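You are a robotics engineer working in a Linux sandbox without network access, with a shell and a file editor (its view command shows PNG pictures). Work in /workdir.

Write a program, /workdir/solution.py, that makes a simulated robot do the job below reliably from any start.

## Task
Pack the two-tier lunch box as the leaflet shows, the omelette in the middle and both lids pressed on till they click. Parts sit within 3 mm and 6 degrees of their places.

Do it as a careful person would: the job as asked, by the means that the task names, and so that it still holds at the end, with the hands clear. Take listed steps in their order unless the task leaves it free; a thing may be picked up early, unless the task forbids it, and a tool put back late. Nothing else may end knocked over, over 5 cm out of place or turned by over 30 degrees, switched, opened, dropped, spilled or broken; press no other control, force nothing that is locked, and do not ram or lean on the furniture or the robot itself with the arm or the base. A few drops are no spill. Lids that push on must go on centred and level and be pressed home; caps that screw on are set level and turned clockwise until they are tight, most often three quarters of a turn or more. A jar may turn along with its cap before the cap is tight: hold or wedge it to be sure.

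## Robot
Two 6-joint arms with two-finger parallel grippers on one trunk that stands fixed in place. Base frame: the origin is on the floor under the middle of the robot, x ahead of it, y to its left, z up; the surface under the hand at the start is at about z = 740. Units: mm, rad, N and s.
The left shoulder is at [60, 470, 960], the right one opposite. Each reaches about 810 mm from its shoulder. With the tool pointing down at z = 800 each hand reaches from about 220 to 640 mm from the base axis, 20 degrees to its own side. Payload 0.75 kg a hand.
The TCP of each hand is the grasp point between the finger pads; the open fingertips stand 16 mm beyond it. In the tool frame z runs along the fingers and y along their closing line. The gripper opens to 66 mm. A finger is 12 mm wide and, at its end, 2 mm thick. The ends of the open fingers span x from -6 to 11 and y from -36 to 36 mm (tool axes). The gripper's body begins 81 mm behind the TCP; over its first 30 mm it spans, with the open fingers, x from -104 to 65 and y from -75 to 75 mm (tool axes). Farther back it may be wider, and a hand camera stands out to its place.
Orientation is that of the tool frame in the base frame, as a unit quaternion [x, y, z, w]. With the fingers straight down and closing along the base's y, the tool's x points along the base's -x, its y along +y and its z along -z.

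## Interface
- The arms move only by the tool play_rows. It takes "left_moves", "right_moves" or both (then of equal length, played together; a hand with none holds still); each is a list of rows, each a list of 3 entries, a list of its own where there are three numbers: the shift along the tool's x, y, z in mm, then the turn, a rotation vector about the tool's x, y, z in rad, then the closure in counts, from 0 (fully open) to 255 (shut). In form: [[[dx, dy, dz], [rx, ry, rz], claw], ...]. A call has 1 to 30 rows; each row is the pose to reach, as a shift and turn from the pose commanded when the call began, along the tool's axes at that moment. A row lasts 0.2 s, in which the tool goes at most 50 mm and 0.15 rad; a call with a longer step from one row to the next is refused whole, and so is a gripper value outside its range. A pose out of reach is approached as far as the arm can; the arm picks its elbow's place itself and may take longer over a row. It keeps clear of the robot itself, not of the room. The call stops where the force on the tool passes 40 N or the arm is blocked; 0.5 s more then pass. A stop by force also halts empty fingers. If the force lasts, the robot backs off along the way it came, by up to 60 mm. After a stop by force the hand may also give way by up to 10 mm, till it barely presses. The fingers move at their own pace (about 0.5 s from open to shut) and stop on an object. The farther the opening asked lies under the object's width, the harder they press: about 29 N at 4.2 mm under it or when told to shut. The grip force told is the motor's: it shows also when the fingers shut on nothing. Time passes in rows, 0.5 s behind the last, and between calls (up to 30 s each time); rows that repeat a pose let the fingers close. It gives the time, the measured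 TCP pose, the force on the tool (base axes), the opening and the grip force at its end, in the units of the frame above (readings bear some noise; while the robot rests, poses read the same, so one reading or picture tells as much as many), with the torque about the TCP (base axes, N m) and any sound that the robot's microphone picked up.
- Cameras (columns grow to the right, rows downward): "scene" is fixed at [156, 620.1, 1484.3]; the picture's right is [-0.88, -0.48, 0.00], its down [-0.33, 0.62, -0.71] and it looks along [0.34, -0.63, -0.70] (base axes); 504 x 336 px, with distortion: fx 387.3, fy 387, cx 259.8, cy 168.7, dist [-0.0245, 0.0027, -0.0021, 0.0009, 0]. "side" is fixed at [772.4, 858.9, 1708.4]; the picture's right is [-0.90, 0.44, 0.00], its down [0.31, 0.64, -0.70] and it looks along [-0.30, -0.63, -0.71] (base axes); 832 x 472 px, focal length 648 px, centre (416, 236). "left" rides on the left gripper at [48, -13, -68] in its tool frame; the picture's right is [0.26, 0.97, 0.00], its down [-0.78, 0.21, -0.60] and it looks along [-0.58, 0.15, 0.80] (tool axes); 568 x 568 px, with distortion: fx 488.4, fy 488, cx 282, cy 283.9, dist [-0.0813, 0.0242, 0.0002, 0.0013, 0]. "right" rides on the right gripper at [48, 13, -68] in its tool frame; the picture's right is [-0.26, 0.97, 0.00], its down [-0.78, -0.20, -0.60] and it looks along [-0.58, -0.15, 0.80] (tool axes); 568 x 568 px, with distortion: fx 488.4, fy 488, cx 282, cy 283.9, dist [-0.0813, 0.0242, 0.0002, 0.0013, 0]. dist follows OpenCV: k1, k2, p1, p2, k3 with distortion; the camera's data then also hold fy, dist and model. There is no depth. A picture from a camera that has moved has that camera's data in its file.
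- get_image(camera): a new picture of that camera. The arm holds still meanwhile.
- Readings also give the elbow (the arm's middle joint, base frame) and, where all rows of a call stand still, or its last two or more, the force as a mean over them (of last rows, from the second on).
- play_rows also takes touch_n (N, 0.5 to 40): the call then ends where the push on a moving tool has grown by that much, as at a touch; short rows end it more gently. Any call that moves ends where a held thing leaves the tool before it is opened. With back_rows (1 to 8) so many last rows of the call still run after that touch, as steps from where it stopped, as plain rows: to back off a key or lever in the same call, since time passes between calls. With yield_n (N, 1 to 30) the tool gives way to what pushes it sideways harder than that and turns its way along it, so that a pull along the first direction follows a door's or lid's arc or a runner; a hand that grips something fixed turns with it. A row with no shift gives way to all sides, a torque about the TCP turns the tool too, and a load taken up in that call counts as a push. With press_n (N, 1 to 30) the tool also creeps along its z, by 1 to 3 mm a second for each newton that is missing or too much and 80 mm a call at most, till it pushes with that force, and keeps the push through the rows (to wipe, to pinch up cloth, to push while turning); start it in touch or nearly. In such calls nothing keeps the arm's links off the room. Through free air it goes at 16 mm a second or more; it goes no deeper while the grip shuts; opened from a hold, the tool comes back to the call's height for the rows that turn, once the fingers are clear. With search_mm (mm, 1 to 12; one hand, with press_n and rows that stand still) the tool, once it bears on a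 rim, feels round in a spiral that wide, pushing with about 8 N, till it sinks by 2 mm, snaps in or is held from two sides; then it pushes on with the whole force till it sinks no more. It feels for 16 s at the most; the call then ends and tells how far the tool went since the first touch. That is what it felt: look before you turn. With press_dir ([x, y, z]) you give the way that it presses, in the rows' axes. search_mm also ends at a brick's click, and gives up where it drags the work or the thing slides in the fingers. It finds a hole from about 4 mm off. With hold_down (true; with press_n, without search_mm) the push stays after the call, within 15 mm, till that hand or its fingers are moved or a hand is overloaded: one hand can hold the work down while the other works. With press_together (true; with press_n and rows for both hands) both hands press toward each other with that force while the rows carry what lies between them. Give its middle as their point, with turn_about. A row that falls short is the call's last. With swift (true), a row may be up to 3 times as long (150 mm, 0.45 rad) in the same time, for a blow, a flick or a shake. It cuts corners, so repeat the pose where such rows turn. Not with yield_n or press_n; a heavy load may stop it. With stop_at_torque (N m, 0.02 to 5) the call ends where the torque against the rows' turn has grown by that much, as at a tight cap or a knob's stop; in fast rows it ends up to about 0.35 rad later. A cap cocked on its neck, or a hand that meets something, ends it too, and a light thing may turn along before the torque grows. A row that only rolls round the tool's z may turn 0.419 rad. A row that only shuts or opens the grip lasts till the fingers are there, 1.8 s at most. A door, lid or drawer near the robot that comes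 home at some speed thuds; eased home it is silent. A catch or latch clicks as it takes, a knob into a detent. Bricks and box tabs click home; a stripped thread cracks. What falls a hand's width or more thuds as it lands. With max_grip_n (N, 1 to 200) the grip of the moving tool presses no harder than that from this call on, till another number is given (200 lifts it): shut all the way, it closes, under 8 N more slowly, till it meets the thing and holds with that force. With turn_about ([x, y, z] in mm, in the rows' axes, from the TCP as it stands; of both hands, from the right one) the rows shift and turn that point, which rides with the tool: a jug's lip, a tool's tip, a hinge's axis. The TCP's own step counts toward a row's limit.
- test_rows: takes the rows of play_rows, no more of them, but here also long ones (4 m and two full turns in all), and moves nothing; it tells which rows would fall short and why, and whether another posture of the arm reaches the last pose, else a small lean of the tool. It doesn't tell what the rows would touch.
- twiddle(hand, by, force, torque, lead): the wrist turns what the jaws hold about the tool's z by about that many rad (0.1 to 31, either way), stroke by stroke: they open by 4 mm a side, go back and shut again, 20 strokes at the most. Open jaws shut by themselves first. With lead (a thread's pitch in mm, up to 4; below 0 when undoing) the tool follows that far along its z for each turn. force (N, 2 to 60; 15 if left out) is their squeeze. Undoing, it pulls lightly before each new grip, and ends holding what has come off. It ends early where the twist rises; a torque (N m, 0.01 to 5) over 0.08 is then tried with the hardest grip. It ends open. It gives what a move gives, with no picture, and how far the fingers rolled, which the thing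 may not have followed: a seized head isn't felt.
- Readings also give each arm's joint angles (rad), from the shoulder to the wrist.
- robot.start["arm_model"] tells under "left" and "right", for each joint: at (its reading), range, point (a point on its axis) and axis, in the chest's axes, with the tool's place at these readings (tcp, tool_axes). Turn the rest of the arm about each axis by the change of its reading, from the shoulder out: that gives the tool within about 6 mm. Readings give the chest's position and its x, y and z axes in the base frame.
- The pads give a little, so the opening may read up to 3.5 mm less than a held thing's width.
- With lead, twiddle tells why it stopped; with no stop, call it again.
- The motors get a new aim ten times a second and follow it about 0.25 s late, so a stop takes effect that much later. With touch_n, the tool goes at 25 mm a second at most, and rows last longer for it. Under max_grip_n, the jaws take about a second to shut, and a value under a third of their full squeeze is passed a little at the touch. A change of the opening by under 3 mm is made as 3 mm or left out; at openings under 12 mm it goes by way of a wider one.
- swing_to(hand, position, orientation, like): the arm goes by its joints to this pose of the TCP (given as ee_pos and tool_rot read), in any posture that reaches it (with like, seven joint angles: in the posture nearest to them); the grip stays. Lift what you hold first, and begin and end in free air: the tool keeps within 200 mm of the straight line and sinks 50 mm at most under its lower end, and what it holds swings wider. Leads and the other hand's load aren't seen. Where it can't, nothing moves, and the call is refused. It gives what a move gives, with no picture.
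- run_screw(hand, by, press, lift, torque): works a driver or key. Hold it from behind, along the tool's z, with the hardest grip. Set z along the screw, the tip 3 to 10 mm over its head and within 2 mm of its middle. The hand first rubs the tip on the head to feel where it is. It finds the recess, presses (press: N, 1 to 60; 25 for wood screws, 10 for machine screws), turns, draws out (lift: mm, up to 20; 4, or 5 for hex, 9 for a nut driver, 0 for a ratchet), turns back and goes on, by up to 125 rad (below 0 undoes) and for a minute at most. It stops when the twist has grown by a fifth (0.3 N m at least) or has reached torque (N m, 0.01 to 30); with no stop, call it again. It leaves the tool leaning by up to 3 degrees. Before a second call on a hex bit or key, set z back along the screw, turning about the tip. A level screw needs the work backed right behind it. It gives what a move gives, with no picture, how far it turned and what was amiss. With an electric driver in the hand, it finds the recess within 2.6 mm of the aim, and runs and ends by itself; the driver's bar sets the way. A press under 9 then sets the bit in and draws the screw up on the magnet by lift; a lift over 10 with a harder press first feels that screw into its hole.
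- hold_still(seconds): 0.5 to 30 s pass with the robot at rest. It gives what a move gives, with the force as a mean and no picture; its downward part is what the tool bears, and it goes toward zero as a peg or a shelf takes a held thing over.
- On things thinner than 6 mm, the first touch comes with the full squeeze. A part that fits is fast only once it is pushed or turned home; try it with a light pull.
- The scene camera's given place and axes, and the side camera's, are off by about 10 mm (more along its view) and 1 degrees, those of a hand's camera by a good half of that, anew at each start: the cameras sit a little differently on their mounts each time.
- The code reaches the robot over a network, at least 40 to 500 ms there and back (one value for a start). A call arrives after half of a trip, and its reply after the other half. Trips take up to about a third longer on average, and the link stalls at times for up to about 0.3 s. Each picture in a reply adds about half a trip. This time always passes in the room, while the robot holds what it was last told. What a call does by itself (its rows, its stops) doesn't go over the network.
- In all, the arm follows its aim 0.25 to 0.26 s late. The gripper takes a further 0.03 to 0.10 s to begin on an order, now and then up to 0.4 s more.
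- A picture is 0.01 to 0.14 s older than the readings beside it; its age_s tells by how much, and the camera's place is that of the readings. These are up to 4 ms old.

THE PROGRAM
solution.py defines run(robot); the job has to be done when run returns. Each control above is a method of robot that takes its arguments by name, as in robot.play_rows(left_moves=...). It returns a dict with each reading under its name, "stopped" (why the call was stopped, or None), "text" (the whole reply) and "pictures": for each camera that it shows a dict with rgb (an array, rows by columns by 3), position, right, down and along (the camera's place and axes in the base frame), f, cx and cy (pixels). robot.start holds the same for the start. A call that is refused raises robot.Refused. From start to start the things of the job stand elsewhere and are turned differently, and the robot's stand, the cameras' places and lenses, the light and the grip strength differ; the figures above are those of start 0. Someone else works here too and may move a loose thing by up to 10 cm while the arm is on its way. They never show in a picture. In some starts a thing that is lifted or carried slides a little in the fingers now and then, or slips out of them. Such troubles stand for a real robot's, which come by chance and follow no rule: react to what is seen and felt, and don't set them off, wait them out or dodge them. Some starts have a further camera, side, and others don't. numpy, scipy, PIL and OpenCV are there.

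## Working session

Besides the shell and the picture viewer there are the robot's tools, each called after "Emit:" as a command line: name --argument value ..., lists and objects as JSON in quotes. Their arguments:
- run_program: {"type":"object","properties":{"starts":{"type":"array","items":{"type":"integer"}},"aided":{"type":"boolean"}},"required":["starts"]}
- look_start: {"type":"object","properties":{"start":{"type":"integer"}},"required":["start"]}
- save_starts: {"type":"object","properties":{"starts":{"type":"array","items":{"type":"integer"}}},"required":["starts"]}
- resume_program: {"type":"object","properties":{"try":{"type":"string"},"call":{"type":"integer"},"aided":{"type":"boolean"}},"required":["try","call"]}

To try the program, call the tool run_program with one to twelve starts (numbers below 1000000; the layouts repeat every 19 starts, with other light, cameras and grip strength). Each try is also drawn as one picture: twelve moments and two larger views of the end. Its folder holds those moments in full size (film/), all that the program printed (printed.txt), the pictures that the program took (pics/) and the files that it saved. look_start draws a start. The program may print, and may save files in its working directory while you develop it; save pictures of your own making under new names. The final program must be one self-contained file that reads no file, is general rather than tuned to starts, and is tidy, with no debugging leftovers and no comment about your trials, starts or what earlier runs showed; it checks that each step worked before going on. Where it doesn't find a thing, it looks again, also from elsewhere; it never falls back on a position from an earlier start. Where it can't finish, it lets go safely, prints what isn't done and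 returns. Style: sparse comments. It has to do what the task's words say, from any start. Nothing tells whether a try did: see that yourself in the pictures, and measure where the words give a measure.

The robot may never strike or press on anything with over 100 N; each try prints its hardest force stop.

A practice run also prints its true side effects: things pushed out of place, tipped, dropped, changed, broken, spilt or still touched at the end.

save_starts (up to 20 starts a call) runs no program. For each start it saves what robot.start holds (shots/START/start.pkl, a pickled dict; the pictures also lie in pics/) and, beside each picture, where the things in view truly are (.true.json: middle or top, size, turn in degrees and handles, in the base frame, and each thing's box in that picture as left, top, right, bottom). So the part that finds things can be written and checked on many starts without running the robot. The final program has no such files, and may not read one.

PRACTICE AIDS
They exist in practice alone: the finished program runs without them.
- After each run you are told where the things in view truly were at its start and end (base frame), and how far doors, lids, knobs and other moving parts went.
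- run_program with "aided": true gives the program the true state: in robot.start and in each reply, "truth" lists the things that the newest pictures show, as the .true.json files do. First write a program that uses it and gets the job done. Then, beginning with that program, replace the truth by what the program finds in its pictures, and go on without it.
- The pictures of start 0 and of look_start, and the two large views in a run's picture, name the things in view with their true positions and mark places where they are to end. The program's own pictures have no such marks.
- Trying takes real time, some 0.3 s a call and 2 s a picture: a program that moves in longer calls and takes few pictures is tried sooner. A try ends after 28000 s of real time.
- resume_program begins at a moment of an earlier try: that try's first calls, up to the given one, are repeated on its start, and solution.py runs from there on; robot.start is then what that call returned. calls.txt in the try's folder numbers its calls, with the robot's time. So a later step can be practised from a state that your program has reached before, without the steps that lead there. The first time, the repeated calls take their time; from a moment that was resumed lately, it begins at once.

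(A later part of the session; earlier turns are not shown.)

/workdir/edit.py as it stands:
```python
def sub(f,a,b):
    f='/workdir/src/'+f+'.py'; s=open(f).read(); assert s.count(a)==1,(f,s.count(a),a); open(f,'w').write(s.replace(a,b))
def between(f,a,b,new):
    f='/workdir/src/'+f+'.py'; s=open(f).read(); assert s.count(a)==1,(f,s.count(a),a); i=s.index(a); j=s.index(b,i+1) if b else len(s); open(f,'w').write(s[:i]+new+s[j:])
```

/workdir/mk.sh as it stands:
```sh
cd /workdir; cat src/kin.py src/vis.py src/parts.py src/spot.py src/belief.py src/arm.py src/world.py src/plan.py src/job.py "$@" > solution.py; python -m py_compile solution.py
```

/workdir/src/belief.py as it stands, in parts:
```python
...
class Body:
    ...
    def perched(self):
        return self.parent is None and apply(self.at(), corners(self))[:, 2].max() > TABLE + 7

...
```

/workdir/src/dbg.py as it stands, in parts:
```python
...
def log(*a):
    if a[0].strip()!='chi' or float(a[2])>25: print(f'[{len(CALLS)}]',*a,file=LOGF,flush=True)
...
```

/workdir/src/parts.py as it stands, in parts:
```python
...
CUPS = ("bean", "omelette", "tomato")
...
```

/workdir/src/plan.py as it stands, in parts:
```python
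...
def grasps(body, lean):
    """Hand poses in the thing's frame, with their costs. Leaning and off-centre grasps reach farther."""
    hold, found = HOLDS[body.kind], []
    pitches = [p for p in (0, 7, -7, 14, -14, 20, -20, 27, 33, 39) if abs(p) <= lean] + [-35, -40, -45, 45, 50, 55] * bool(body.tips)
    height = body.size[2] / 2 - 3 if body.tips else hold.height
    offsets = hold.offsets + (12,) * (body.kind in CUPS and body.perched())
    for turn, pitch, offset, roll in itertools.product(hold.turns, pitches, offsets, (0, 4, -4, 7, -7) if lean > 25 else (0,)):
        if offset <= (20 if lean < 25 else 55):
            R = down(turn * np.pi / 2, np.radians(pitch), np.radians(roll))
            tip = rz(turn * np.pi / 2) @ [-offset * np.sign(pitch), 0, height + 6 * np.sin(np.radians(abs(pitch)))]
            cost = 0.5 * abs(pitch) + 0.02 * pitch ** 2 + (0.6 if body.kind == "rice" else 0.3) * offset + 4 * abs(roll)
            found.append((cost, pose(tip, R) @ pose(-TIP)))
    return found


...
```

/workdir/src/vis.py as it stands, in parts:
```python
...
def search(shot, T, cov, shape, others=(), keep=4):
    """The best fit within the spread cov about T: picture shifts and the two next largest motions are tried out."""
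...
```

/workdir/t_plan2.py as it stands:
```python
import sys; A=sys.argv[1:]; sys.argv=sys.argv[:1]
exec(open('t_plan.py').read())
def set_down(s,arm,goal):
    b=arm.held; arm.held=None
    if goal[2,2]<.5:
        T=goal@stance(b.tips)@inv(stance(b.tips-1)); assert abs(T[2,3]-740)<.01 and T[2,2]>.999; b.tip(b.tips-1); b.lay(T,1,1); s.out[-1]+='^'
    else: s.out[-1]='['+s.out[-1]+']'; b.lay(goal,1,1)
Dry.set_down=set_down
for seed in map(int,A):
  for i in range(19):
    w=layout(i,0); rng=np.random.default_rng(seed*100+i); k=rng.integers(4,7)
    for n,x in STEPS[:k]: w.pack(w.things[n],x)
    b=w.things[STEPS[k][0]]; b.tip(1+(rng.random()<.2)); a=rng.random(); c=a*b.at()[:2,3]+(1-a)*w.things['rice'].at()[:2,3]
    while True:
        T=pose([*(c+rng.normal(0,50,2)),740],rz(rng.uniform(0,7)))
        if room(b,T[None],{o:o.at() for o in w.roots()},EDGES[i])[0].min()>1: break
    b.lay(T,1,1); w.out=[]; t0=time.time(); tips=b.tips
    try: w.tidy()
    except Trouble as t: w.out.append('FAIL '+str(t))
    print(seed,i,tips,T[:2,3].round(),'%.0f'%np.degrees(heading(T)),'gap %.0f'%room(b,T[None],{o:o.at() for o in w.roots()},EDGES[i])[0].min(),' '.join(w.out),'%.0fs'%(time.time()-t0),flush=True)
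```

```bash
cd /workdir; python - <<'E'
from edit import *
sub('plan','''offsets = hold.offsets + (12,) * (body.kind in CUPS and body.perched())''','''offsets = (0, 12) if body.kind in CUPS and body.perched() else hold.offsets''')
E
cat t_plan.py | tail -12;  export OMP_NUM_THREADS=1 OPENBLAS_NUM_THREADS=1; sh mk.sh src/dbg.py; (timeout 500 python t_plan2.py 1 > v/p2.txt 2>&1 &) ; timeout 500 python t_plan.py 0 > v/p1.txt 2>&1; sleep 20; cut -c1-170 v/p1.txt | tail -22; cut -c1-150 v/p2.txt
```

```text
            g=room(b,T[None],{o:o.at() for o in roots},EDGES[i])[0]
            if g[:-1].min()>20 and T[0,3]>EDGES[i][0]+50 and T[0,3]<EDGES[i][0]+380 and T[1,3]>EDGES[i][1]+20 and T[1,3]<EDGES[i][1]+690 and (b.kind!='rack' or beyond(T,500)[0]==0): b.lay(T,1,1); break
    return w
def simulate(w):
    try:
        for n,x in STEPS: w.pack(w.things[n],x)
    except Trouble as t: w.out.append('FAIL '+str(t)+str(w.things[n].at()[:2,3].round()))
    T=w.things['rice'].at(); return f'{T[:2,3].round()} {np.degrees(heading(T)):.0f} '+' '.join(w.out)
if __name__=='__main__' and len(sys.argv)>1:
  for seed in map(int,sys.argv[1:]):
    for i in range(19):
        t0=time.time(); print(seed,i,simulate(layout(i,seed)),'%.0fs'%(time.time()-t0),flush=True)
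0 0 [300.  20.] -90 [ric:r20/0] inn:l0/0 upp:l0/0 div:l0/0 div:l0/0 bea:l7/0 ome:r0/0 tom:r0/0 lid:r0/0 5s
0 1 [390.  10.] 90 [inn:l0/0] [tom:r0/0] [ric:r7/0] inn:l0/0 upp:l0/0 div:l0/0 div:r0/0 bea:r14/0 ome:r0/0 tom:r0/0 lid:r0/0 6s
0 2 [380. -10.] 90 [tom:r0/0] [ric:r7/0] inn:l20/20 upp:l0/0 div:l0/0 div:l7/0 [bea:r27/0] bea:r7/0 ome:l20/0 tom:r0/0 lid:r0/0 6s
0 3 [360.  30.] 90 [ome:r0/0] [ric:r20/0] inn:l7/0 upp:l0/0 div:l0/0 div:l0/0 bea:r14/0 ome:r7/0 tom:r0/0 lid:r0/0 5s
0 4 [360.   0.] 90 [bea:r14/0] [ric:r14/0] inn:l14/0 upp:l7/0 div:l0/0 div:l0/0 bea:r0/0 ome:r0/0 tom:r7/0 TOW lid lid:r14/20 5s
0 5 [400.   0.] 45 [bea:r7/0] [tom:l0/0] [ric:l14/0] inn:l14/20 upp:l0/0 div:l7/0 div:l0/0 bea:r0/0 ome:l0/0 tom:l0/0 TOW lid [lid:r16/0] lid:r0/0 6s
0 6 [370.   0.] 0 [ome:r0/0] [ric:l21/55] inn:l0/0 upp:l0/0 div:l0/0 div:l0/0 bea:r0/0 ome:r0/0 tom:r20/0 lid:r0/0 4s
0 7 [360.  10.] -150 [ric:l7/0] inn:l0/0 upp:l0/0 div:l0/0 div:l0/0 bea:r0/0 ome:l0/0 tom:r14/0 lid:r0/0 5s
0 8 [360.  20.] 150 [tom:r14/0] [ric:r14/0] inn:l0/0 upp:l0/0 div:l0/0 div:l0/0 bea:l7/0 [ome:l27/0] ome:l0/0 tom:r0/0 lid:r0/0 5s
0 9 [360.   0.] 0 [ric:l20/0] inn:l0/0 upp:l0/0 div:l0/0 div:l0/0 bea:r7/0 ome:r0/0 tom:r7/0 lid:r0/0 4s
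0 10 [360. -10.] 165 [bea:r0/0] [ric:r0/0] [inn:r28/55] inn:r0/0 upp:l0/0 div:l7/0 div:l0/0 bea:r0/0 ome:l0/0 tom:r0/0 lid:r0/0 5s
0 11 [290.  20.] 90 [ric:r0/0] inn:l0/0 upp:l0/0 div:l0/0 div:l0/0 bea:r0/0 [ome:r27/0] ome:r0/0 tom:r7/0 lid:r0/0 4s
0 12 [360.  10.] -30 [ric:l7/0] inn:l0/0 upp:l0/0 div:l0/0 div:l0/0 bea:r0/0 ome:r0/0 tom:r0/0 lid:r7/0 4s
0 13 [360.  20.] 135 [bea:r7/0] [ric:l0/0] inn:l0/0 upp:l0/0 div:l0/0 div:l0/0 bea:r0/0 ome:l0/0 tom:r0/0 lid:r20/20 5s
0 14 [280.   0.] 90 [ric:l0/0] inn:l0/0 upp:l7/0 div:l0/0 div:l0/0 bea:r0/0 ome:l0/0 tom:r0/0 lid:r7/0 4s
0 15 [350.  30.] -90 [ric:l0/0] TOW inn [inn:l14/55] inn:l0/0 upp:l0/0 div:l0/0 div:l0/0 bea:r14/0 ome:r0/0 tom:r0/0 [lid:r21/40] lid:r0/0 6s
0 16 [360.  30.] 0 [ric:r27/0] inn:l0/0 upp:l0/0 div:l0/0 div:l0/0 bea:l0/0 ome:r0/0 tom:r0/0 lid:r0/0 4s
0 17 [350.  30.] -30 [ric:l20/0] inn:l0/0 upp:l0/0 div:l0/0 div:l0/0 bea:l0/0 ome:r0/0 tom:r0/0 lid:r0/0 4s
0 18 [370.   0.] 0 [bea:r0/0] [tom:r0/0] [ric:r7/0] inn:l0/0 upp:l0/0 div:l0/0 div:l0/0 bea:r0/0 ome:r0/0 tom:r7/0 lid:r0/0 5s
1 0 1 [405. -90.] -121 gap 60 [tom:r0/0] tom:r35/0^ 1s
1 1 1 [ 431. -142.] 10 gap 47 [bea:r0/0] bea:r45/0^ 1s
1 2 1 [446. -16.] -174 gap 14 [ome:r4/0] ome:r40/0^ 1s
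1 3 1 [479.  -6.] 22 gap 64 [ome:r14/0] ome:r35/0^ 1s
1 4 1 [466. -74.] -101 gap 54 tom:r35/0^ 0s
1 5 1 [455. -20.] 131 gap 1 [bea:r8/0] bea:r35/0^ 1s
1 6 2 [515.  10.] 56 gap 31 [ome:l16/0] ome:l35/0^ [ome:l0/0] ome:l35/0^ 1s
1 7 1 [ 471. -106.] 31 gap 13 [bea:r0/0] bea:r45/0^ 1s
1 8 1 [479.  -6.] -137 gap 8 TOW bea [bea:r7/0] bea:r45/0^ 1s
1 9 1 [ 486. -147.] 83 gap 9 [ome:r0/0] ome:r35/0^ 1s
1 10 1 [454. 105.] 39 gap 79 ome:l35/0^ 0s
1 11 2 [415. -32.] 44 gap 69 [ome:r0/0] ome:r35/0^ [ome:r0/0] ome:r35/0^ 1s
1 12 1 [ 366. -223.] -161 gap 12 [bea:r0/0] bea:r35/0^ 1s
1 13 2 [494.  25.] 18 gap 13 [bea:l14/0] bea:l35/0^ [bea:l0/0] bea:l35/0^ 1s
1 14 2 [350. -56.] -2 gap 19 [bea:l4/0] bea:l35/0^ [bea:l0/0] bea:l35/0^ 1s
1 15 1 [482. -50.] 47 gap 75 [ome:r7/0] ome:r35/0^ 1s
1 16 1 [ 329. -107.] 126 gap 7 [bea:r0/0] bea:r35/0^ 1s
1 17 2 [346. -61.] 126 gap 26 [bea:l8/0] bea:l35/0^ [bea:l0/0] bea:l35/0^ 4s
1 18 1 [ 353. -100.] -38 gap 7 [ome:l15/0] ome:l35/0^ 1s
```

Emit:
run_program --starts '[79,80,81,82,83,84,85,86,87,88,89,90]' --aided true

```text
start 79: the program ran to its end; ended at 783 s after 422 calls; force stops 0; side effects: none; picture: runs/017_start79/film.png
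truly, at the start (base frame, mm): rice tier middle [519.0, -28.0, 761.0], turned -16.0 degrees; upper tier middle [601.0, 251.0, 756.0], turned 112.0 degrees; divider middle [438.0, 217.0, 770.0], turned -173.0 degrees; divider middle [443.0, 175.0, 770.0], turned -173.0 degrees; bean cup middle [465.0, -288.0, 761.0], turned -49.0 degrees; omelette cup middle [362.0, 19.0, 761.0], turned 135.0 degrees; tomato cup middle [381.0, -109.0, 761.0], turned 158.0 degrees; inner lid middle [531.0, 103.0, 749.0], turned 179.0 degrees; lunch box lid middle [606.0, -249.0, 754.0], turned -64.0 degrees; divider rack middle [441.0, 196.0, 751.0], turned -83.0 degrees; filter spout middle [425.0, 378.0, 811.0], turned -90.0 degrees; spout stand middle [425.0, 425.0, 753.0], turned -90.0 degrees
truly, at the end (base frame, mm): rice tier middle [353.0, 37.0, 761.0], turned 90.0 degrees; upper tier middle [354.0, 37.0, 802.0], turned 90.0 degrees; divider middle [354.0, 10.0, 811.0], turned -180.0 degrees; divider middle [354.0, 64.0, 811.0], turned -180.0 degrees; bean cup middle [354.0, -17.0, 811.0], turned 0.0 degrees; omelette cup middle [353.0, 37.0, 811.0], turned -180.0 degrees; tomato cup middle [352.0, 90.0, 811.0], turned -180.0 degrees; inner lid middle [353.0, 37.0, 785.0], turned 90.0 degrees; lunch box lid middle [353.0, 37.0, 826.0], turned -90.0 degrees; filter spout middle [425.0, 378.0, 811.0], turned -90.0 degrees; cartridge stopper middle [425.0, 465.0, 771.0], turned 90.0 degrees; spout stand middle [425.0, 425.0, 753.0], turned -90.0 degrees; divider rack middle [441.0, 195.0, 751.0], turned -83.0 degrees; filter housing middle [600.0, 425.0, 805.0], turned 90.0 degrees; water filter base middle [554.0, 610.0, 769.0], turned -90.0 degrees
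The lunch box is packed.

start 80: the program ran to its end; ended at 1096 s after 567 calls; force stops 0; side effects: none; picture: runs/017_start80/film.png
truly, at the start (base frame, mm): rice tier middle [513.0, -52.0, 761.0], turned 79.0 degrees; upper tier middle [625.0, 291.0, 756.0], turned -2.0 degrees; divider middle [436.0, 205.0, 770.0], turned 157.0 degrees; divider middle [419.0, 167.0, 770.0], turned 157.0 degrees; bean cup middle [361.0, 76.0, 761.0], turned 138.0 degrees; omelette cup middle [386.0, -174.0, 761.0], turned 155.0 degrees; tomato cup middle [346.0, -277.0, 761.0], turned -78.0 degrees; inner lid middle [606.0, 142.0, 749.0], turned 171.0 degrees; lunch box lid middle [637.0, -101.0, 754.0], turned -86.0 degrees; divider rack middle [428.0, 186.0, 751.0], turned -113.0 degrees; filter spout middle [425.0, 378.0, 811.0], turned -90.0 degrees; spout stand middle [425.0, 425.0, 753.0], turned -90.0 degrees; cartridge stopper middle [425.0, 465.0, 771.0], turned 90.0 degrees
truly, at the end (base frame, mm): rice tier middle [412.0, 1.0, 761.0], turned 46.0 degrees; upper tier middle [412.0, 1.0, 803.0], turned -134.0 degrees; divider middle [394.0, -19.0, 812.0], turned 136.0 degrees; divider middle [431.0, 20.0, 812.0], turned 136.0 degrees; bean cup middle [375.0, -38.0, 812.0], turned 47.0 degrees; omelette cup middle [412.0, 0.0, 812.0], turned 136.0 degrees; tomato cup middle [450.0, 40.0, 812.0], turned -43.0 degrees; inner lid middle [412.0, 1.0, 786.0], turned 46.0 degrees; lunch box lid middle [412.0, 1.0, 828.0], turned -134.0 degrees; filter spout middle [425.0, 378.0, 811.0], turned -90.0 degrees; cartridge stopper middle [425.0, 465.0, 771.0], turned 90.0 degrees; spout stand middle [425.0, 425.0, 753.0], turned -90.0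 degrees; divider rack middle [428.0, 186.0, 751.0], turned -113.0 degrees; filter housing middle [600.0, 425.0, 805.0], turned 90.0 degrees; water filter base middle [554.0, 610.0, 769.0], turned -90.0 degrees
Trouble: the right arm: stopped in row 8 (right hand): the held thing left the tool; the commanded pose is now the measured one.
Trouble: the tomato isn't where it was.
Trouble: the right hand doesn't get to its place.
Trouble: the lid isn't where it was.
Trouble: the lid isn't where it was.
The lunch box is packed.

start 81: the program ran to its end; ended at 1056 s after 524 calls; force stops 0; side effects: none; picture: runs/017_start81/film.png
truly, at the start (base frame, mm): rice tier middle [504.0, 16.0, 761.0], turned 93.0 degrees; upper tier middle [600.0, 375.0, 756.0], turned -97.0 degrees; divider middle [508.0, 261.0, 770.0], turned 151.0 degrees; divider middle [487.0, 225.0, 770.0], turned 151.0 degrees; bean cup middle [415.0, 27.0, 761.0], turned 171.0 degrees; omelette cup middle [381.0, 110.0, 761.0], turned 35.0 degrees; tomato cup middle [333.0, -27.0, 761.0], turned -3.0 degrees; inner lid middle [613.0, 175.0, 749.0], turned 96.0 degrees; lunch box lid middle [632.0, -100.0, 754.0], turned -72.0 degrees; divider rack middle [497.0, 243.0, 751.0], turned -119.0 degrees; filter spout middle [425.0, 528.0, 811.0], turned -90.0 degrees; leaflet middle [807.0, 152.0, 873.0], turned -89.0 degrees
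truly, at the end (base frame, mm): rice tier middle [403.0, 3.0, 761.0], turned 47.0 degrees; upper tier middle [403.0, 4.0, 802.0], turned -133.0 degrees; divider middle [385.0, -16.0, 811.0], turned 137.0 degrees; divider middle [421.0, 24.0, 811.0], turned 138.0 degrees; bean cup middle [438.0, 42.0, 811.0], turned 137.0 degrees; omelette cup middle [404.0, 3.0, 811.0], turned -43.0 degrees; tomato cup middle [366.0, -36.0, 811.0], turned -43.0 degrees; inner lid middle [403.0, 3.0, 785.0], turned 47.0 degrees; lunch box lid middle [403.0, 4.0, 826.0], turned -133.0 degrees; filter spout middle [425.0, 528.0, 811.0], turned -90.0 degrees; divider rack middle [497.0, 241.0, 751.0], turned -119.0 degrees; brass flame ring middle [465.0, -530.0, 747.0], turned 90.0 degrees; spout stand middle [425.0, 575.0, 753.0], turned -90.0 degrees; cartridge stopper middle [425.0, 615.0, 771.0], turned 90.0 degrees; burner head middle [465.0, -625.0, 755.0], turned 90.0 degrees; filter housing middle [600.0, 575.0, 805.0], turned 90.0 degrees
Trouble: the bean isn't where it was.
The lunch box is packed.

start 82: the program ran to its end; ended at 707 s after 409 calls; force stops 0; side effects: none; picture: runs/017_start82/film.png
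truly, at the start (base frame, mm): rice tier middle [583.0, -23.0, 761.0], turned -14.0 degrees; upper tier middle [533.0, 316.0, 756.0], turned 172.0 degrees; divider middle [317.0, 169.0, 770.0], turned -177.0 degrees; divider middle [319.0, 127.0, 770.0], turned -177.0 degrees; bean cup middle [300.0, -103.0, 761.0], turned -160.0 degrees; omelette cup middle [399.0, -30.0, 761.0], turned 22.0 degrees; tomato cup middle [607.0, -138.0, 761.0], turned -109.0 degrees; inner lid middle [530.0, 185.0, 749.0], turned -158.0 degrees; lunch box lid middle [520.0, -262.0, 754.0], turned 83.0 degrees; divider rack middle [318.0, 148.0, 751.0], turned -87.0 degrees; filter spout middle [375.0, 428.0, 811.0], turned -90.0 degrees; spout stand middle [375.0, 475.0, 753.0], turned -90.0 degrees
truly, at the end (base frame, mm): rice tier middle [302.0, -23.0, 761.0], turned -90.0 degrees; upper tier middle [302.0, -23.0, 802.0], turned 90.0 degrees; divider middle [303.0, 4.0, 811.0], turned 180.0 degrees; divider middle [302.0, -50.0, 811.0], turned 180.0 degrees; bean cup middle [303.0, -77.0, 811.0], turned -90.0 degrees; omelette cup middle [302.0, -23.0, 811.0], turned 90.0 degrees; tomato cup middle [302.0, 31.0, 811.0], turned -90.0 degrees; inner lid middle [302.0, -23.0, 785.0], turned 90.0 degrees; lunch box lid middle [302.0, -23.0, 825.0], turned 90.0 degrees; filter spout middle [375.0, 428.0, 811.0], turned -90.0 degrees; spout stand middle [375.0, 475.0, 753.0], turned -90.0 degrees; cartridge stopper middle [375.0, 515.0, 771.0], turned 90.0 degrees; divider rack middle [320.0, 144.0, 751.0], turned -87.0 degrees; filter housing middle [550.0, 475.0, 805.0], turned 90.0 degrees; brass flame ring middle [415.0, -630.0, 747.0], turned 90.0 degrees; water filter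 base middle [504.0, 660.0, 769.0], turned -90.0 degrees
The lunch box is packed.

start 83: the program ran to its end; ended at 845 s after 404 calls; force stops 0; side effects: none; picture: runs/017_start83/film.png
truly, at the start (base frame, mm): rice tier middle [500.0, 80.0, 761.0], turned 170.0 degrees; upper tier middle [571.0, 411.0, 756.0], turned -165.0 degrees; divider middle [306.0, 279.0, 770.0], turned 169.0 degrees; divider middle [298.0, 237.0, 770.0], turned 169.0 degrees; bean cup middle [403.0, -71.0, 761.0], turned 37.0 degrees; omelette cup middle [303.0, 95.0, 761.0], turned -167.0 degrees; tomato cup middle [511.0, -21.0, 761.0], turned -115.0 degrees; inner lid middle [488.0, 193.0, 749.0], turned -179.0 degrees; lunch box lid middle [475.0, -228.0, 754.0], turned -60.0 degrees; divider rack middle [302.0, 258.0, 751.0], turned -101.0 degrees; filter spout middle [375.0, 478.0, 811.0], turned -90.0 degrees
truly, at the end (base frame, mm): rice tier middle [362.0, 10.0, 761.0], turned -150.0 degrees; upper tier middle [362.0, 11.0, 802.0], turned -151.0 degrees; divider middle [339.0, -3.0, 811.0], turned 120.0 degrees; divider middle [386.0, 24.0, 811.0], turned 120.0 degrees; bean cup middle [409.0, 38.0, 811.0], turned 29.0 degrees; omelette cup middle [363.0, 10.0, 811.0], turned -61.0 degrees; tomato cup middle [316.0, -16.0, 811.0], turned -151.0 degrees; inner lid middle [362.0, 10.0, 785.0], turned -150.0 degrees; lunch box lid middle [362.0, 11.0, 825.0], turned -150.0 degrees; filter spout middle [375.0, 478.0, 811.0], turned -90.0 degrees; divider rack middle [303.0, 258.0, 751.0], turned -100.0 degrees; spout stand middle [375.0, 525.0, 753.0], turned -90.0 degrees; cartridge stopper middle [375.0, 565.0, 771.0], turned 90.0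 degrees; filter housing middle [550.0, 525.0, 805.0], turned 90.0 degrees; brass flame ring middle [415.0, -580.0, 747.0], turned 90.0 degrees; burner head middle [415.0, -675.0, 755.0], turned 90.0 degrees
The lunch box is packed.

start 84: the program ran to its end; ended at 750 s after 434 calls; force stops 0; side effects: none; picture: runs/017_start84/film.png
truly, at the start (base frame, mm): rice tier middle [505.0, -30.0, 761.0], turned 175.0 degrees; upper tier middle [423.0, 361.0, 756.0], turned -66.0 degrees; divider middle [385.0, 206.0, 770.0], turned 179.0 degrees; divider middle [384.0, 164.0, 770.0], turned 179.0 degrees; bean cup middle [305.0, -58.0, 761.0], turned 6.0 degrees; omelette cup middle [611.0, 69.0, 761.0], turned 142.0 degrees; tomato cup middle [366.0, 80.0, 761.0], turned 158.0 degrees; inner lid middle [499.0, 142.0, 749.0], turned 110.0 degrees; lunch box lid middle [499.0, -178.0, 754.0], turned -62.0 degrees; divider rack middle [385.0, 185.0, 751.0], turned -91.0 degrees
truly, at the end (base frame, mm): rice tier middle [367.0, 16.0, 761.0], turned 135.0 degrees; upper tier middle [367.0, 16.0, 802.0], turned -45.0 degrees; divider middle [386.0, -3.0, 811.0], turned 45.0 degrees; divider middle [348.0, 35.0, 811.0], turned 45.0 degrees; bean cup middle [405.0, -22.0, 811.0], turned -45.0 degrees; omelette cup middle [367.0, 17.0, 811.0], turned 135.0 degrees; tomato cup middle [329.0, 54.0, 811.0], turned -135.0 degrees; inner lid middle [367.0, 16.0, 785.0], turned 135.0 degrees; lunch box lid middle [367.0, 16.0, 825.0], turned -45.0 degrees; filter spout middle [375.0, 528.0, 811.0], turned -90.0 degrees; divider rack middle [386.0, 184.0, 751.0], turned -90.0 degrees; brass flame ring middle [415.0, -530.0, 747.0],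 turned 90.0 degrees; spout stand middle [375.0, 575.0, 753.0], turned -90.0 degrees; cartridge stopper middle [375.0, 615.0, 771.0], turned 90.0 degrees; filter housing middle [550.0, 575.0, 805.0], turned 90.0 degrees; burner head middle [415.0, -625.0, 755.0], turned 90.0 degrees
Trouble: the tomato isn't where it was.
The lunch box is packed.

start 85: the program ran to its end; ended at 818 s after 434 calls; force stops 0; side effects: none; picture: runs/017_start85/film.png
truly, at the start (base frame, mm): rice tier middle [556.0, 82.0, 761.0], turned 13.0 degrees; upper tier middle [557.0, 358.0, 756.0], turned -165.0 degrees; divider middle [334.0, 248.0, 770.0], turned -152.0 degrees; divider middle [354.0, 211.0, 770.0], turned -152.0 degrees; bean cup middle [494.0, -69.0, 761.0], turned -81.0 degrees; omelette cup middle [508.0, -212.0, 761.0], turned 81.0 degrees; tomato cup middle [353.0, -170.0, 761.0], turned 14.0 degrees; inner lid middle [346.0, 104.0, 749.0], turned 0.0 degrees; lunch box lid middle [425.0, -219.0, 754.0], turned -90.0 degrees; divider rack middle [344.0, 230.0, 751.0], turned -62.0 degrees; filter spout middle [375.0, 428.0, 811.0], turned -90.0 degrees; spout stand middle [375.0, 475.0, 753.0], turned -90.0 degrees; filter housing middle [550.0, 475.0, 805.0], turned 90.0 degrees; cartridge stopper middle [375.0, 515.0, 771.0], turned 90.0 degrees
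truly, at the end (base frame, mm): rice tier middle [369.0, -5.0, 761.0], turned 2.0 degrees; upper tier middle [369.0, -4.0, 802.0], turned -178.0 degrees; divider middle [342.0, -5.0, 811.0], turned 92.0 degrees; divider middle [396.0, -3.0, 811.0], turned 92.0 degrees; bean cup middle [421.0, -2.0, 811.0], turned -178.0 degrees; omelette cup middle [370.0, -4.0, 811.0], turned 92.0 degrees; tomato cup middle [316.0, -6.0, 811.0], turned 2.0 degrees; inner lid middle [369.0, -5.0, 785.0], turned 2.0 degrees; lunch box lid middle [369.0, -4.0, 825.0], turned -178.0 degrees; filter spout middle [375.0, 428.0, 811.0], turned -90.0 degrees; divider rack middle [344.0, 229.0, 751.0], turned -62.0 degrees; spout stand middle [375.0, 475.0, 753.0], turned -90.0 degrees; cartridge stopper middle [375.0, 515.0, 771.0], turned 90.0 degrees; filter housing middle [550.0, 475.0, 805.0], turned 90.0 degrees; brass flame ring middle [415.0, -630.0, 747.0], turned 90.0 degrees; water filter base middle [504.0, 660.0, 769.0], turned -90.0 degrees
The lunch box is packed.

start 86: the program ran to its end; ended at 762 s after 433 calls; force stops 0; side effects: none; picture: runs/017_start86/film.png
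truly, at the start (base frame, mm): rice tier middle [485.0, -149.0, 761.0], turned -110.0 degrees; upper tier middle [440.0, 223.0, 756.0], turned 1.0 degrees; divider middle [307.0, 161.0, 770.0], turned -176.0 degrees; divider middle [311.0, 119.0, 770.0], turned -176.0 degrees; bean cup middle [308.0, 36.0, 761.0], turned -33.0 degrees; omelette cup middle [456.0, 66.0, 761.0], turned -123.0 degrees; tomato cup middle [316.0, -131.0, 761.0], turned 21.0 degrees; inner lid middle [558.0, 61.0, 749.0], turned 77.0 degrees; lunch box lid middle [546.0, -310.0, 754.0], turned 170.0 degrees; divider rack middle [309.0, 140.0, 751.0], turned -86.0 degrees; filter spout middle [375.0, 378.0, 811.0], turned -90.0 degrees; spout stand middle [375.0, 425.0, 753.0], turned -90.0 degrees
truly, at the end (base frame, mm): rice tier middle [360.0, -10.0, 761.0], turned 165.0 degrees; upper tier middle [360.0, -10.0, 802.0], turned -15.0 degrees; divider middle [386.0, -16.0, 811.0], turned 75.0 degrees; divider middle [334.0, -2.0, 811.0], turned 75.0 degrees; bean cup middle [412.0, -23.0, 811.0], turned -105.0 degrees; omelette cup middle [361.0, -10.0, 811.0], turned -105.0 degrees; tomato cup middle [308.0, 4.0, 811.0], turned -15.0 degrees; inner lid middle [360.0, -10.0, 785.0], turned -15.0 degrees; lunch box lid middle [360.0, -10.0, 825.0], turned 165.0 degrees; filter spout middle [375.0, 378.0, 811.0], turned -90.0 degrees; cartridge stopper middle [375.0, 465.0, 771.0], turned 90.0 degrees; spout stand middle [375.0, 425.0, 753.0], turned -90.0 degrees; divider rack middle [310.0, 137.0, 751.0], turned -86.0 degrees; filter housing middle [550.0, 425.0, 805.0], turned 90.0 degrees; water filter base middle [504.0, 610.0, 769.0], turned -90.0 degrees; brass flame ring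 middle [415.0, -680.0, 747.0], turned 90.0 degrees
Trouble: the rice isn't where it was.
The lunch box is packed.

start 87: the program ran to its end; ended at 761 s after 446 calls; force stops 0; side effects: none; picture: runs/017_start87/film.png
truly, at the start (base frame, mm): rice tier middle [465.0, -165.0, 761.0], turned 89.0 degrees; upper tier middle [562.0, 225.0, 756.0], turned -60.0 degrees; divider middle [387.0, 182.0, 770.0], turned 177.0 degrees; divider middle [385.0, 140.0, 770.0], turned 177.0 degrees; bean cup middle [337.0, -120.0, 761.0], turned -143.0 degrees; omelette cup middle [602.0, -99.0, 761.0], turned 0.0 degrees; tomato cup middle [518.0, -316.0, 761.0], turned 175.0 degrees; inner lid middle [437.0, 21.0, 749.0], turned -175.0 degrees; lunch box lid middle [354.0, -335.0, 754.0], turned 176.0 degrees; divider rack middle [386.0, 161.0, 751.0], turned -93.0 degrees; filter spout middle [375.0, 328.0, 811.0], turned -90.0 degrees; spout stand middle [375.0, 375.0, 753.0], turned -90.0 degrees; filter housing middle [550.0, 375.0, 805.0], turned 90.0 degrees; cartridge stopper middle [375.0, 415.0, 771.0], turned 90.0 degrees; brass flame ring middle [415.0, -730.0, 747.0], turned 90.0 degrees
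truly, at the end (base frame, mm): rice tier middle [369.0, 5.0, 761.0], turned 149.0 degrees; upper tier middle [369.0, 5.0, 802.0], turned -31.0 degrees; divider middle [346.0, 18.0, 811.0], turned 59.0 degrees; divider middle [393.0, -9.0, 811.0], turned 59.0 degrees; bean cup middle [415.0, -22.0, 811.0], turned -30.0 degrees; omelette cup middle [370.0, 5.0, 811.0], turned -31.0 degrees; tomato cup middle [325.0, 32.0, 811.0], turned -31.0 degrees; inner lid middle [369.0, 5.0, 785.0], turned 149.0 degrees; lunch box lid middle [370.0, 5.0, 826.0], turned -31.0 degrees; filter spout middle [375.0, 328.0, 811.0], turned -90.0 degrees; cartridge stopper middle [375.0, 415.0, 771.0], turned 90.0 degrees; spout stand middle [375.0, 375.0, 753.0], turned -90.0 degrees; filter housing middle [550.0, 375.0, 805.0], turned 90.0 degrees; divider rack middle [387.0, 163.0, 751.0], turned -93.0 degrees; water filter base middle [504.0, 560.0, 769.0], turned -90.0 degrees
Trouble: the upper isn't where it was.
The lunch box is packed.

start 88: the program ran to its end; ended at 713 s after 385 calls; force stops 0; side effects: none; picture: runs/017_start88/film.png
truly, at the start (base frame, mm): rice tier middle [466.0, 11.0, 761.0], turned -63.0 degrees; upper tier middle [553.0, 248.0, 756.0], turned 1.0 degrees; divider middle [389.0, 284.0, 770.0], turned 163.0 degrees; divider middle [377.0, 244.0, 770.0], turned 163.0 degrees; bean cup middle [354.0, -222.0, 761.0], turned -98.0 degrees; omelette cup middle [422.0, -195.0, 761.0], turned 71.0 degrees; tomato cup middle [319.0, -85.0, 761.0], turned -177.0 degrees; inner lid middle [492.0, 155.0, 749.0], turned -177.0 degrees; lunch box lid middle [597.0, -178.0, 754.0], turned 76.0 degrees; divider rack middle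 [383.0, 264.0, 751.0], turned -107.0 degrees; filter spout middle [375.0, 428.0, 811.0], turned -90.0 degrees
truly, at the end (base frame, mm): rice tier middle [372.0, 0.0, 761.0], turned -31.0 degrees; upper tier middle [372.0, 0.0, 802.0], turned -31.0 degrees; divider middle [349.0, 14.0, 811.0], turned 59.0 degrees; divider middle [395.0, -14.0, 811.0], turned 59.0 degrees; bean cup middle [418.0, -27.0, 811.0], turned -120.0 degrees; omelette cup middle [373.0, 0.0, 811.0], turned -31.0 degrees; tomato cup middle [326.0, 27.0, 811.0], turned -120.0 degrees; inner lid middle [372.0, 0.0, 785.0], turned 149.0 degrees; lunch box lid middle [372.0, 0.0, 825.0], turned 149.0 degrees; filter spout middle [375.0, 428.0, 811.0], turned -90.0 degrees; divider rack middle [384.0, 264.0, 751.0], turned -107.0 degrees; spout stand middle [375.0, 475.0, 753.0], turned -90.0 degrees; cartridge stopper middle [375.0, 515.0, 771.0], turned 90.0 degrees; filter housing middle [550.0, 475.0, 805.0], turned 90.0 degrees; brass flame ring middle [415.0, -630.0, 747.0], turned 90.0 degrees; water filter base middle [504.0, 660.0, 769.0], turned -90.0 degrees
The lunch box is packed.

start 89: the program ran to its end; ended at 747 s after 427 calls; force stops 0; side effects: none; picture: runs/017_start89/film.png
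truly, at the start (base frame, mm): rice tier middle [480.0, 143.0, 761.0], turned 178.0 degrees; upper tier middle [470.0, 390.0, 756.0], turned -96.0 degrees; divider middle [294.0, 224.0, 770.0], turned -159.0 degrees; divider middle [308.0, 184.0, 770.0], turned -159.0 degrees; bean cup middle [339.0, 64.0, 761.0], turned -119.0 degrees; omelette cup middle [295.0, -54.0, 761.0], turned 134.0 degrees; tomato cup middle [331.0, -134.0, 761.0], turned -137.0 degrees; inner lid middle [571.0, 223.0, 749.0], turned -177.0 degrees; lunch box lid middle [552.0, -15.0, 754.0], turned -133.0 degrees; divider rack middle [301.0, 204.0, 751.0], turned -69.0 degrees; filter spout middle [375.0, 528.0, 811.0], turned -90.0 degrees
truly, at the end (base frame, mm): rice tier middle [361.0, 16.0, 761.0], turned 150.0 degrees; upper tier middle [360.0, 16.0, 802.0], turned -30.0 degrees; divider middle [384.0, 2.0, 811.0], turned -120.0 degrees; divider middle [337.0, 29.0, 811.0], turned -120.0 degrees; bean cup middle [314.0, 42.0, 811.0], turned -30.0 degrees; omelette cup middle [361.0, 16.0, 811.0], turned 60.0 degrees; tomato cup middle [406.0, -11.0, 811.0], turned 150.0 degrees; inner lid middle [361.0, 16.0, 785.0], turned 150.0 degrees; lunch box lid middle [360.0, 16.0, 825.0], turned 150.0 degrees; filter spout middle [375.0, 528.0, 811.0], turned -90.0 degrees; divider rack middle [300.0, 204.0, 751.0], turned -70.0 degrees; brass flame ring middle [415.0, -530.0, 747.0], turned 90.0 degrees; spout stand middle [375.0, 575.0, 753.0], turned -90.0 degrees; cartridge stopper middle [375.0, 615.0, 771.0], turned 90.0 degrees; filter housing middle [550.0, 575.0, 805.0], turned 90.0 degrees; burner head middle [415.0, -625.0, 755.0], turned 90.0 degrees
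The lunch box is packed.

start 90: the program ran to its end; ended at 674 s after 399 calls; force stops 0; side effects: none; picture: runs/017_start90/film.png
truly, at the start (base frame, mm): rice tier middle [361.0, 74.0, 761.0], turned -153.0 degrees; upper tier middle [524.0, 98.0, 756.0], turned 94.0 degrees; divider middle [300.0, 368.0, 770.0], turned 176.0 degrees; divider middle [297.0, 327.0, 770.0], turned 176.0 degrees; bean cup middle [486.0, -146.0, 761.0], turned -126.0 degrees; omelette cup middle [343.0, 232.0, 761.0], turned 50.0 degrees; tomato cup middle [346.0, -155.0, 761.0], turned -9.0 degrees; inner lid middle [487.0, 291.0, 749.0], turned -14.0 degrees; lunch box lid middle [501.0, -48.0, 754.0], turned 177.0 degrees; divider rack middle [298.0, 348.0, 751.0], turned -94.0 degrees; leaflet middle [722.0, 112.0, 873.0], turned -96.0 degrees; filter spout middle [325.0, 528.0, 811.0], turned -90.0 degrees
truly, at the end (base frame, mm): rice tier middle [272.0, -3.0, 761.0], turned 90.0 degrees; upper tier middle [272.0, -2.0, 802.0], turned 90.0 degrees; divider middle [272.0, 25.0, 811.0], turned 180.0 degrees; divider middle [272.0, -29.0, 811.0], turned 180.0 degrees; bean cup middle [273.0, -56.0, 811.0], turned -91.0 degrees; omelette cup middle [273.0, -4.0, 811.0], turned 0.0 degrees; tomato cup middle [273.0, 51.0, 811.0], turned 0.0 degrees; inner lid middle [272.0, -3.0, 785.0], turned -90.0 degrees; lunch box lid middle [272.0, -2.0, 825.0], turned -90.0 degrees; divider rack middle [300.0, 346.0, 751.0], turned -93.0 degrees; filter spout middle [325.0, 528.0, 811.0], turned -90.0 degrees; brass flame ring middle [365.0, -530.0, 747.0], turned 90.0 degrees; spout stand middle [325.0, 575.0, 753.0], turned -90.0 degrees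; cartridge stopper middle [325.0, 615.0, 771.0], turned 90.0 degrees; filter housing middle [500.0, 575.0, 805.0], turned 90.0 degrees; burner head middle [365.0, -625.0, 755.0], turned 90.0 degrees
The lunch box is packed.
```

```bash
cd /workdir; grep -E "heard|press [0-9]|placed (inner|lid)|TROUBLE" runs/017_start80/log.txt | cut -c1-170; for r in runs/017_*; do echo -n "${r:5}: "; grep -E "heard: snap|heard.*click|press [0-9]|placed (inner|lid)" $r/log.txt | python -c "
import sys,re
o=[]
for l in sys.stdin:
    if 'heard' in l: o.append('SNAP')
    elif 'press' in l: o.append(l.split()[2])
    else: o.append('('+re.findall(r'\[([^\]]*)\]',l)[-1].split()[2]+')')
print(' '.join(o))"; done
```

```text
[79]    >> None ['heard: snap']
[83]    placed inner [True, True] [ 0.5  0.3  1.8 -0.2  0.  -0.1]
[90]    press 5 z 786.8 err [-0.1  0.8 -0.  -0.1 -0.1 -0.1] F [-1.5  2.8  7.4] open 0.0
[91]    press 10 z 786.8 err [-0.1  0.7 -0.   0.1 -0.  -0.1] F [-5.1  7.4 12.2] open 0.0
[92]    press 15 z 786.7 err [-0.   0.7 -0.1  0.   0.1 -0.1] F [-2.6  4.6 16.1] open 0.0
[93]    press 20 z 786.7 err [ 0.1  0.9 -0.1 -0.1 -0.1  0.1] F [ 4.  -2.8 23.4] open 0.0
[98]    placed inner [True, True] [ 0.2  0.3  1.5 -0.2 -0.  -0.1]
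[366] TROUBLE the right arm: stopped in row 8 (right hand): the held thing left the tool; the commanded pose is now the measured one
[387] TROUBLE the tomato isn't where it was
[498] TROUBLE the right hand doesn't get to its place
[537]    placed lid [True, True] [-0.4  0.1  1.1  0.2 -0.2 -0.3]
[539] TROUBLE the lid isn't where it was
[547] TROUBLE the lid isn't where it was
[558]    >> None ['heard: snap']
[558]    press 5 z 840.5 err [-0.7 -1.9 -0.1 -0.2 -0.1 -0.1] F [3.9 5.3 8. ] open 0.0
[559]    press 10 z 840.1 err [-1.  -2.2 -0.5 -0.3 -0.  -0.1] F [-3.3 -5.7 12.4] open 0.0
[560]    press 15 z 840.2 err [-1.3 -2.4 -0.4 -0.3 -0.  -0.1] F [-3.3 -3.7  9.8] open 0.0
[561]    press 20 z 839.9 err [-0.3 -1.2 -0.7 -0.3 -0.   0. ] F [-4.9 -6.6 20.7] open 0.0
[566]    placed lid [None, True] [ 0.3 -0.1  0.8  0.4 -0.2  0. ]
017_start79: (1.3) 5 10 SNAP 15 20 (-0.) (1.8) SNAP 5 10 15 20 (1.5)
017_start80: SNAP (1.8) 5 10 15 20 (1.5) (1.1) SNAP 5 10 15 20 (0.8)
017_start81: (1.6) 5 10 SNAP 15 20 (0.3) SNAP (1.7) 5 10 15 20 (1.5)
017_start82: (1.6) 5 10 SNAP 15 20 (0.1) (1.7) 5 10 SNAP 15 20 (-0.2)
017_start83: (1.9) 5 10 SNAP 15 20 (0.2) (2.1) 5 10 SNAP 15 20 (0.4)
017_start84: (1.8) 5 10 15 SNAP 20 (0.1) (1.3) 5 10 SNAP 15 20 (-0.1)
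017_start85: (1.7) 5 10 15 20 SNAP 25 (0.1) (0.7) 5 10 SNAP 15 20 (-0.1)
017_start86: (1.7) 5 10 SNAP 15 20 (0.2) (1.5) 5 10 SNAP 15 20 (-0.1)
017_start87: (1.8) 5 10 15 SNAP 20 (0.3) SNAP (1.6) 5 10 15 20 (1.2)
017_start88: (1.8) 5 10 15 SNAP 20 (0.4) (1.3) 5 10 15 SNAP 20 (-0.2)
017_start89: (1.9) 5 10 15 SNAP 20 (0.4) (1.6) 5 10 15 SNAP 20 (-0.)
017_start90: (1.4) 5 10 SNAP 15 20 (0.1) (1.9) 5 10 SNAP 15 20 (0.)
```

```bash
cd /workdir; cat > t_snap.py <<'E'
import sys,re,glob,numpy as np
np.set_printoptions(precision=1,suppress=True,linewidth=200)
out=[]
for f in sorted(sum([glob.glob(f'runs/{p}*/log.txt') for p in sys.argv[1:]],[])):
    cur=None
    for l in open(f):
        m=re.search(r'fetch (\w+)',l)
        if m: cur=m[1]; d=dict(n=0,snap=None,stage='held',pl=[],Fs=[])
        if cur not in('inner','lid'): continue
        vec=lambda k:np.array([float(x) for x in re.search(k+r' \[(.*?)\]',l)[1].split()])
        if ' lower ' in l: d['low']=np.array(eval(re.search(r'\[\[.*\]\]',l)[0])); d['F']=vec('F'); d['Fs'].append(d['F'][2])
        if 'eased' in l: d['Fe']=vec('F')
        if 'gaps end' in l: d['end']=np.array(eval(re.search(r'\[\[.*\]\]',l)[0])); d['n']+=1; d['stage']='release'
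        if 'heard: snap' in l: d['snap']=d['stage']
        if 'press ' in l:
            d['stage']='p'+str(int(l.split()[2])+5)
        if 'placed' in l:
            d['pl'].append(np.array([float(x) for x in re.findall(r'\[([^\]]*)\]',l)[-1].split()]))
            if d['stage']=='release': d['stage']='p5'
            if len(d['pl'])==2: out.append((d['snap'] or '-',f"{f[5:16]} {cur:5} n{d['n']} lowz {d['low'][:,2].mean():.1f} tilt {np.ptp(d['low'][:,2]):.1f} xy {d['low'][:,:2].mean(0)} F {d['F']} Fmax {max(d['Fs'])} endz {d['end'][:,2].mean():.1f} Fe {d['Fe']} z {d['pl'][0][2]} {d['pl'][1][2]}"))
import collections
print(collections.Counter(s for s,_ in out))
for s,t in sorted(out):
    if s in('release','held','p5','p10'): print(s,t)
for s,t in [o for o in out if o[0]=='p15'][::5]: print(s,t)
E
python t_snap.py 013 014 015 016 017
```

```text
Counter({'p15': 52, 'p20': 13, 'release': 6, 'p5': 4, 'p10': 1, 'p25': 1})
p10 014_start77 lid   n1 lowz 1.8 tilt 2.7 xy [ 1.8 -0.5] F [-0.9 -0.8  3.8] Fmax 3.8 endz 1.7 Fe [1.2 2.1 1.1] z 1.6 1.1
p5 013_start60 lid   n1 lowz 1.5 tilt 0.8 xy [-0.1  0.1] F [2.2 6.2 9.4] Fmax 9.4 endz 2.5 Fe [-2.4 -3.8 -1.1] z 1.9 1.7
p5 014_start73 lid   n1 lowz 1.0 tilt 0.4 xy [0.2 0.3] F [0.5 2.7 6.9] Fmax 6.9 endz 1.2 Fe [2.1 4.4 1. ] z 1.2 1.1
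p5 017_start79 lid   n1 lowz 1.1 tilt 1.7 xy [-0.9 -0.1] F [ 4.1  5.4 10. ] Fmax 10.0 endz 1.9 Fe [2.5 2.5 0.7] z 1.8 1.5
p5 017_start80 lid   n1 lowz 0.9 tilt 1.8 xy [-1.5 -0.3] F [-2.1 -4.2  4.4] Fmax 4.4 endz 2.0 Fe [0.2 0.1 0.2] z 1.1 0.8
release 016_start2/ inner n1 lowz 1.1 tilt 1.0 xy [ 1.1 -0.5] F [0.3 1.  7.8] Fmax 7.8 endz 1.8 Fe [-1.  -1.1 -0.1] z 1.5 1.3
release 016_start2/ lid   n3 lowz 1.3 tilt 1.4 xy [ 1.3 -0.4] F [-4.5 -5.4  6. ] Fmax 10.8 endz 1.7 Fe [3.5 6.2 3.8] z 1.8 1.6
release 016_start6/ lid   n2 lowz 1.7 tilt 1.4 xy [0.5 0.8] F [-2.8 -3.6  5.7] Fmax 9.5 endz 1.9 Fe [4.1 6.1 2.7] z 1.7 1.3
release 017_start80 inner n1 lowz 1.7 tilt 0.6 xy [0.4 1.1] F [-6.4  7.5  6.4] Fmax 6.4 endz 1.7 Fe [ 5.4 -5.3  4.7] z 1.8 1.5
release 017_start81 lid   n1 lowz 1.7 tilt 2.0 xy [-1.6 -0.3] F [-0.4 -1.1  3.2] Fmax 4.7 endz 1.7 Fe [1.7 2.4 1.8] z 1.7 1.5
release 017_start87 lid   n1 lowz 1.1 tilt 0.5 xy [-0.1 -0.4] F [ 0.7  1.8 11.5] Fmax 11.5 endz 1.5 Fe [2.7 4.6 3.9] z 1.6 1.2
p15 013_start59 inner n1 lowz 2.4 tilt 2.4 xy [2.  0.4] F [-2.7  3.7  7.9] Fmax 7.9 endz 2.4 Fe [0.  0.1 0.3] z 2.2 0.4
p15 013_start63 inner n2 lowz 2.2 tilt 1.2 xy [ 0.2 -1.8] F [ 0.9 -1.3 10.8] Fmax 10.8 endz 3.3 Fe [-3.1  4.3  0.8] z 2.8 0.8
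p15 013_start67 inner n1 lowz 1.7 tilt 0.4 xy [0.5 0.6] F [-1.7 -4.   4.5] Fmax 4.5 endz 2.0 Fe [-1.   0.1 -2.1] z 1.6 0.2
p15 014_start72 inner n1 lowz 1.3 tilt 0.8 xy [ 0.4 -0.2] F [-5.   6.2  5.8] Fmax 5.8 endz 1.6 Fe [ 2.1 -5.5  2.9] z 1.8 0.4
p15 014_start75 inner n1 lowz 1.5 tilt 0.3 xy [-0.7  0.6] F [-2.3  6.6  6.8] Fmax 6.8 endz 1.9 Fe [-0.2  0.3 -0.8] z 1.5 0.4
p15 014_start78 inner n1 lowz 1.9 tilt 1.0 xy [ 0.4 -0.1] F [-3.9  4.9  7.5] Fmax 7.5 endz 2.3 Fe [ 1.7 -1.9 -0.2] z 2.2 0.3
p15 015_start1/ lid   n1 lowz 1.9 tilt 0.9 xy [0.9 0.2] F [-6.1 -7.3  4.7] Fmax 4.7 endz 1.8 Fe [2.3 4.  0.4] z 1.5 0.1
p15 016_start4/ lid   n1 lowz 1.2 tilt 2.2 xy [2.  0.1] F [1.  0.6 9.1] Fmax 9.1 endz 1.7 Fe [1.7 1.9 0.8] z 1.5 -0.5
p15 017_start79 inner n1 lowz 0.9 tilt 0.8 xy [ 1.4 -0.3] F [-5.7  6.3  5.6] Fmax 5.6 endz 1.0 Fe [-0.8 -0.3 -0.9] z 1.3 -0.0
p15 017_start83 lid   n2 lowz 2.3 tilt 1.8 xy [-0.9 -0.9] F [-2.1 -2.3  4.7] Fmax 4.7 endz 2.2 Fe [3.6 6.6 2.7] z 2.1 0.4
p15 017_start90 inner n1 lowz 0.6 tilt 0.3 xy [-0.1  0.6] F [-2.7  4.   9.4] Fmax 9.4 endz 1.2 Fe [-2.1  2.7 -0.5] z 1.4 0.1
```

```bash
cd /workdir; awk -F'[][]' '($2>=484 && $2<=499) || ($2>=533 && $2<=557)' runs/017_start80/log.txt | grep -vE "spot|hunt" | cut -c1-200; python - <<'E'
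import cv2, numpy as np,glob
ims=[cv2.imread(f'runs/017_start80/ov_{n:04d}.jpg') for n in (537,539,547) if glob.glob(f'runs/017_start80/ov_{n:04d}.jpg')]
cv2.imwrite('v/a.png',np.hstack(ims))
E
```

```text
[486]    new lid [ 587.2 -136.4  -87.8] 1.116620417520482
[486] look right  
[486] fetch lid right 36.82099783384704 [  21.    -0.    23.7 -178.7    0.    21.9]
[489] look right lid*:0.61  | lid true [592.0, -130.0, 754.0] -87.0 tilt 0 d [-5.3 -5.5  0. ]
[491] look right lid*:0.77  | lid true [592.0, -130.0, 754.0] -87.0 tilt 0 d [-5.5 -5.9 -0. ]
[493]     settle 1 [[-0.5, 0.7, 0.7]]
[494]    down z 746.0 err [-0.7  0.6 -1.5 -0.1  0.3 -0.1] F [0.6 0.9 0.8] open 66.0
[498]     settle 4 [[2.4, 1.6, 8.8]]
[498] TROUBLE the right hand doesn't get to its place
[536] look left lid*:0.81 rice*:0.80  | rice true [412.0, 0.0, 761.0] 46.0 tilt 0 d [-5.7 -4.2 -0. ] | lid true [412.0, 1.0, 828.0] -134.0 tilt 0 d [-5.  -5.  -0.4]
[537] look right lid*:0.71 rice*:-  | rice true [412.0, 0.0, 761.0] 46.0 tilt 0 d [-5.8 -4.3 -0.1] | lid true [412.0, 1.0, 828.0] -134.0 tilt 0 d [-5.  -5.4 -0.7]
[537]    placed lid [True, True] [-0.4  0.1  1.1  0.2 -0.2 -0.3]
[539] look right lid*:0.49  | lid true [412.0, 1.0, 828.0] -134.0 tilt 0 d [-5.4 -5.7 -1.8]
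[539] TROUBLE the lid isn't where it was
[545]    new rice [406.9  -2.4  45.8] 0.933869979185461
[545] look right  
[547] look right lid*:0.20  | lid true [412.0, 1.0, 828.0] -134.0 tilt 0 d [-4.6 -3.8 -1.5]
[547] TROUBLE the lid isn't where it was
[552]    new rice [403.1  -7.2  45.7] 0.9345704825019746
[552] look right  
[554]     chi lid 323.7 [-14.1   1.3   0.9   0.    0.1   0. ]
[554]     chi lid 48.1 [-14.1   1.3   0.9   0.    0.1   0. ]
[554] look right lid*:0.50  | lid true [412.0, 1.0, 828.0] -134.0 tilt 0 d [ 2.1  0.4 -1.4]
[556]     settle 1 [[0.5, 0.8, 0.2]]
```

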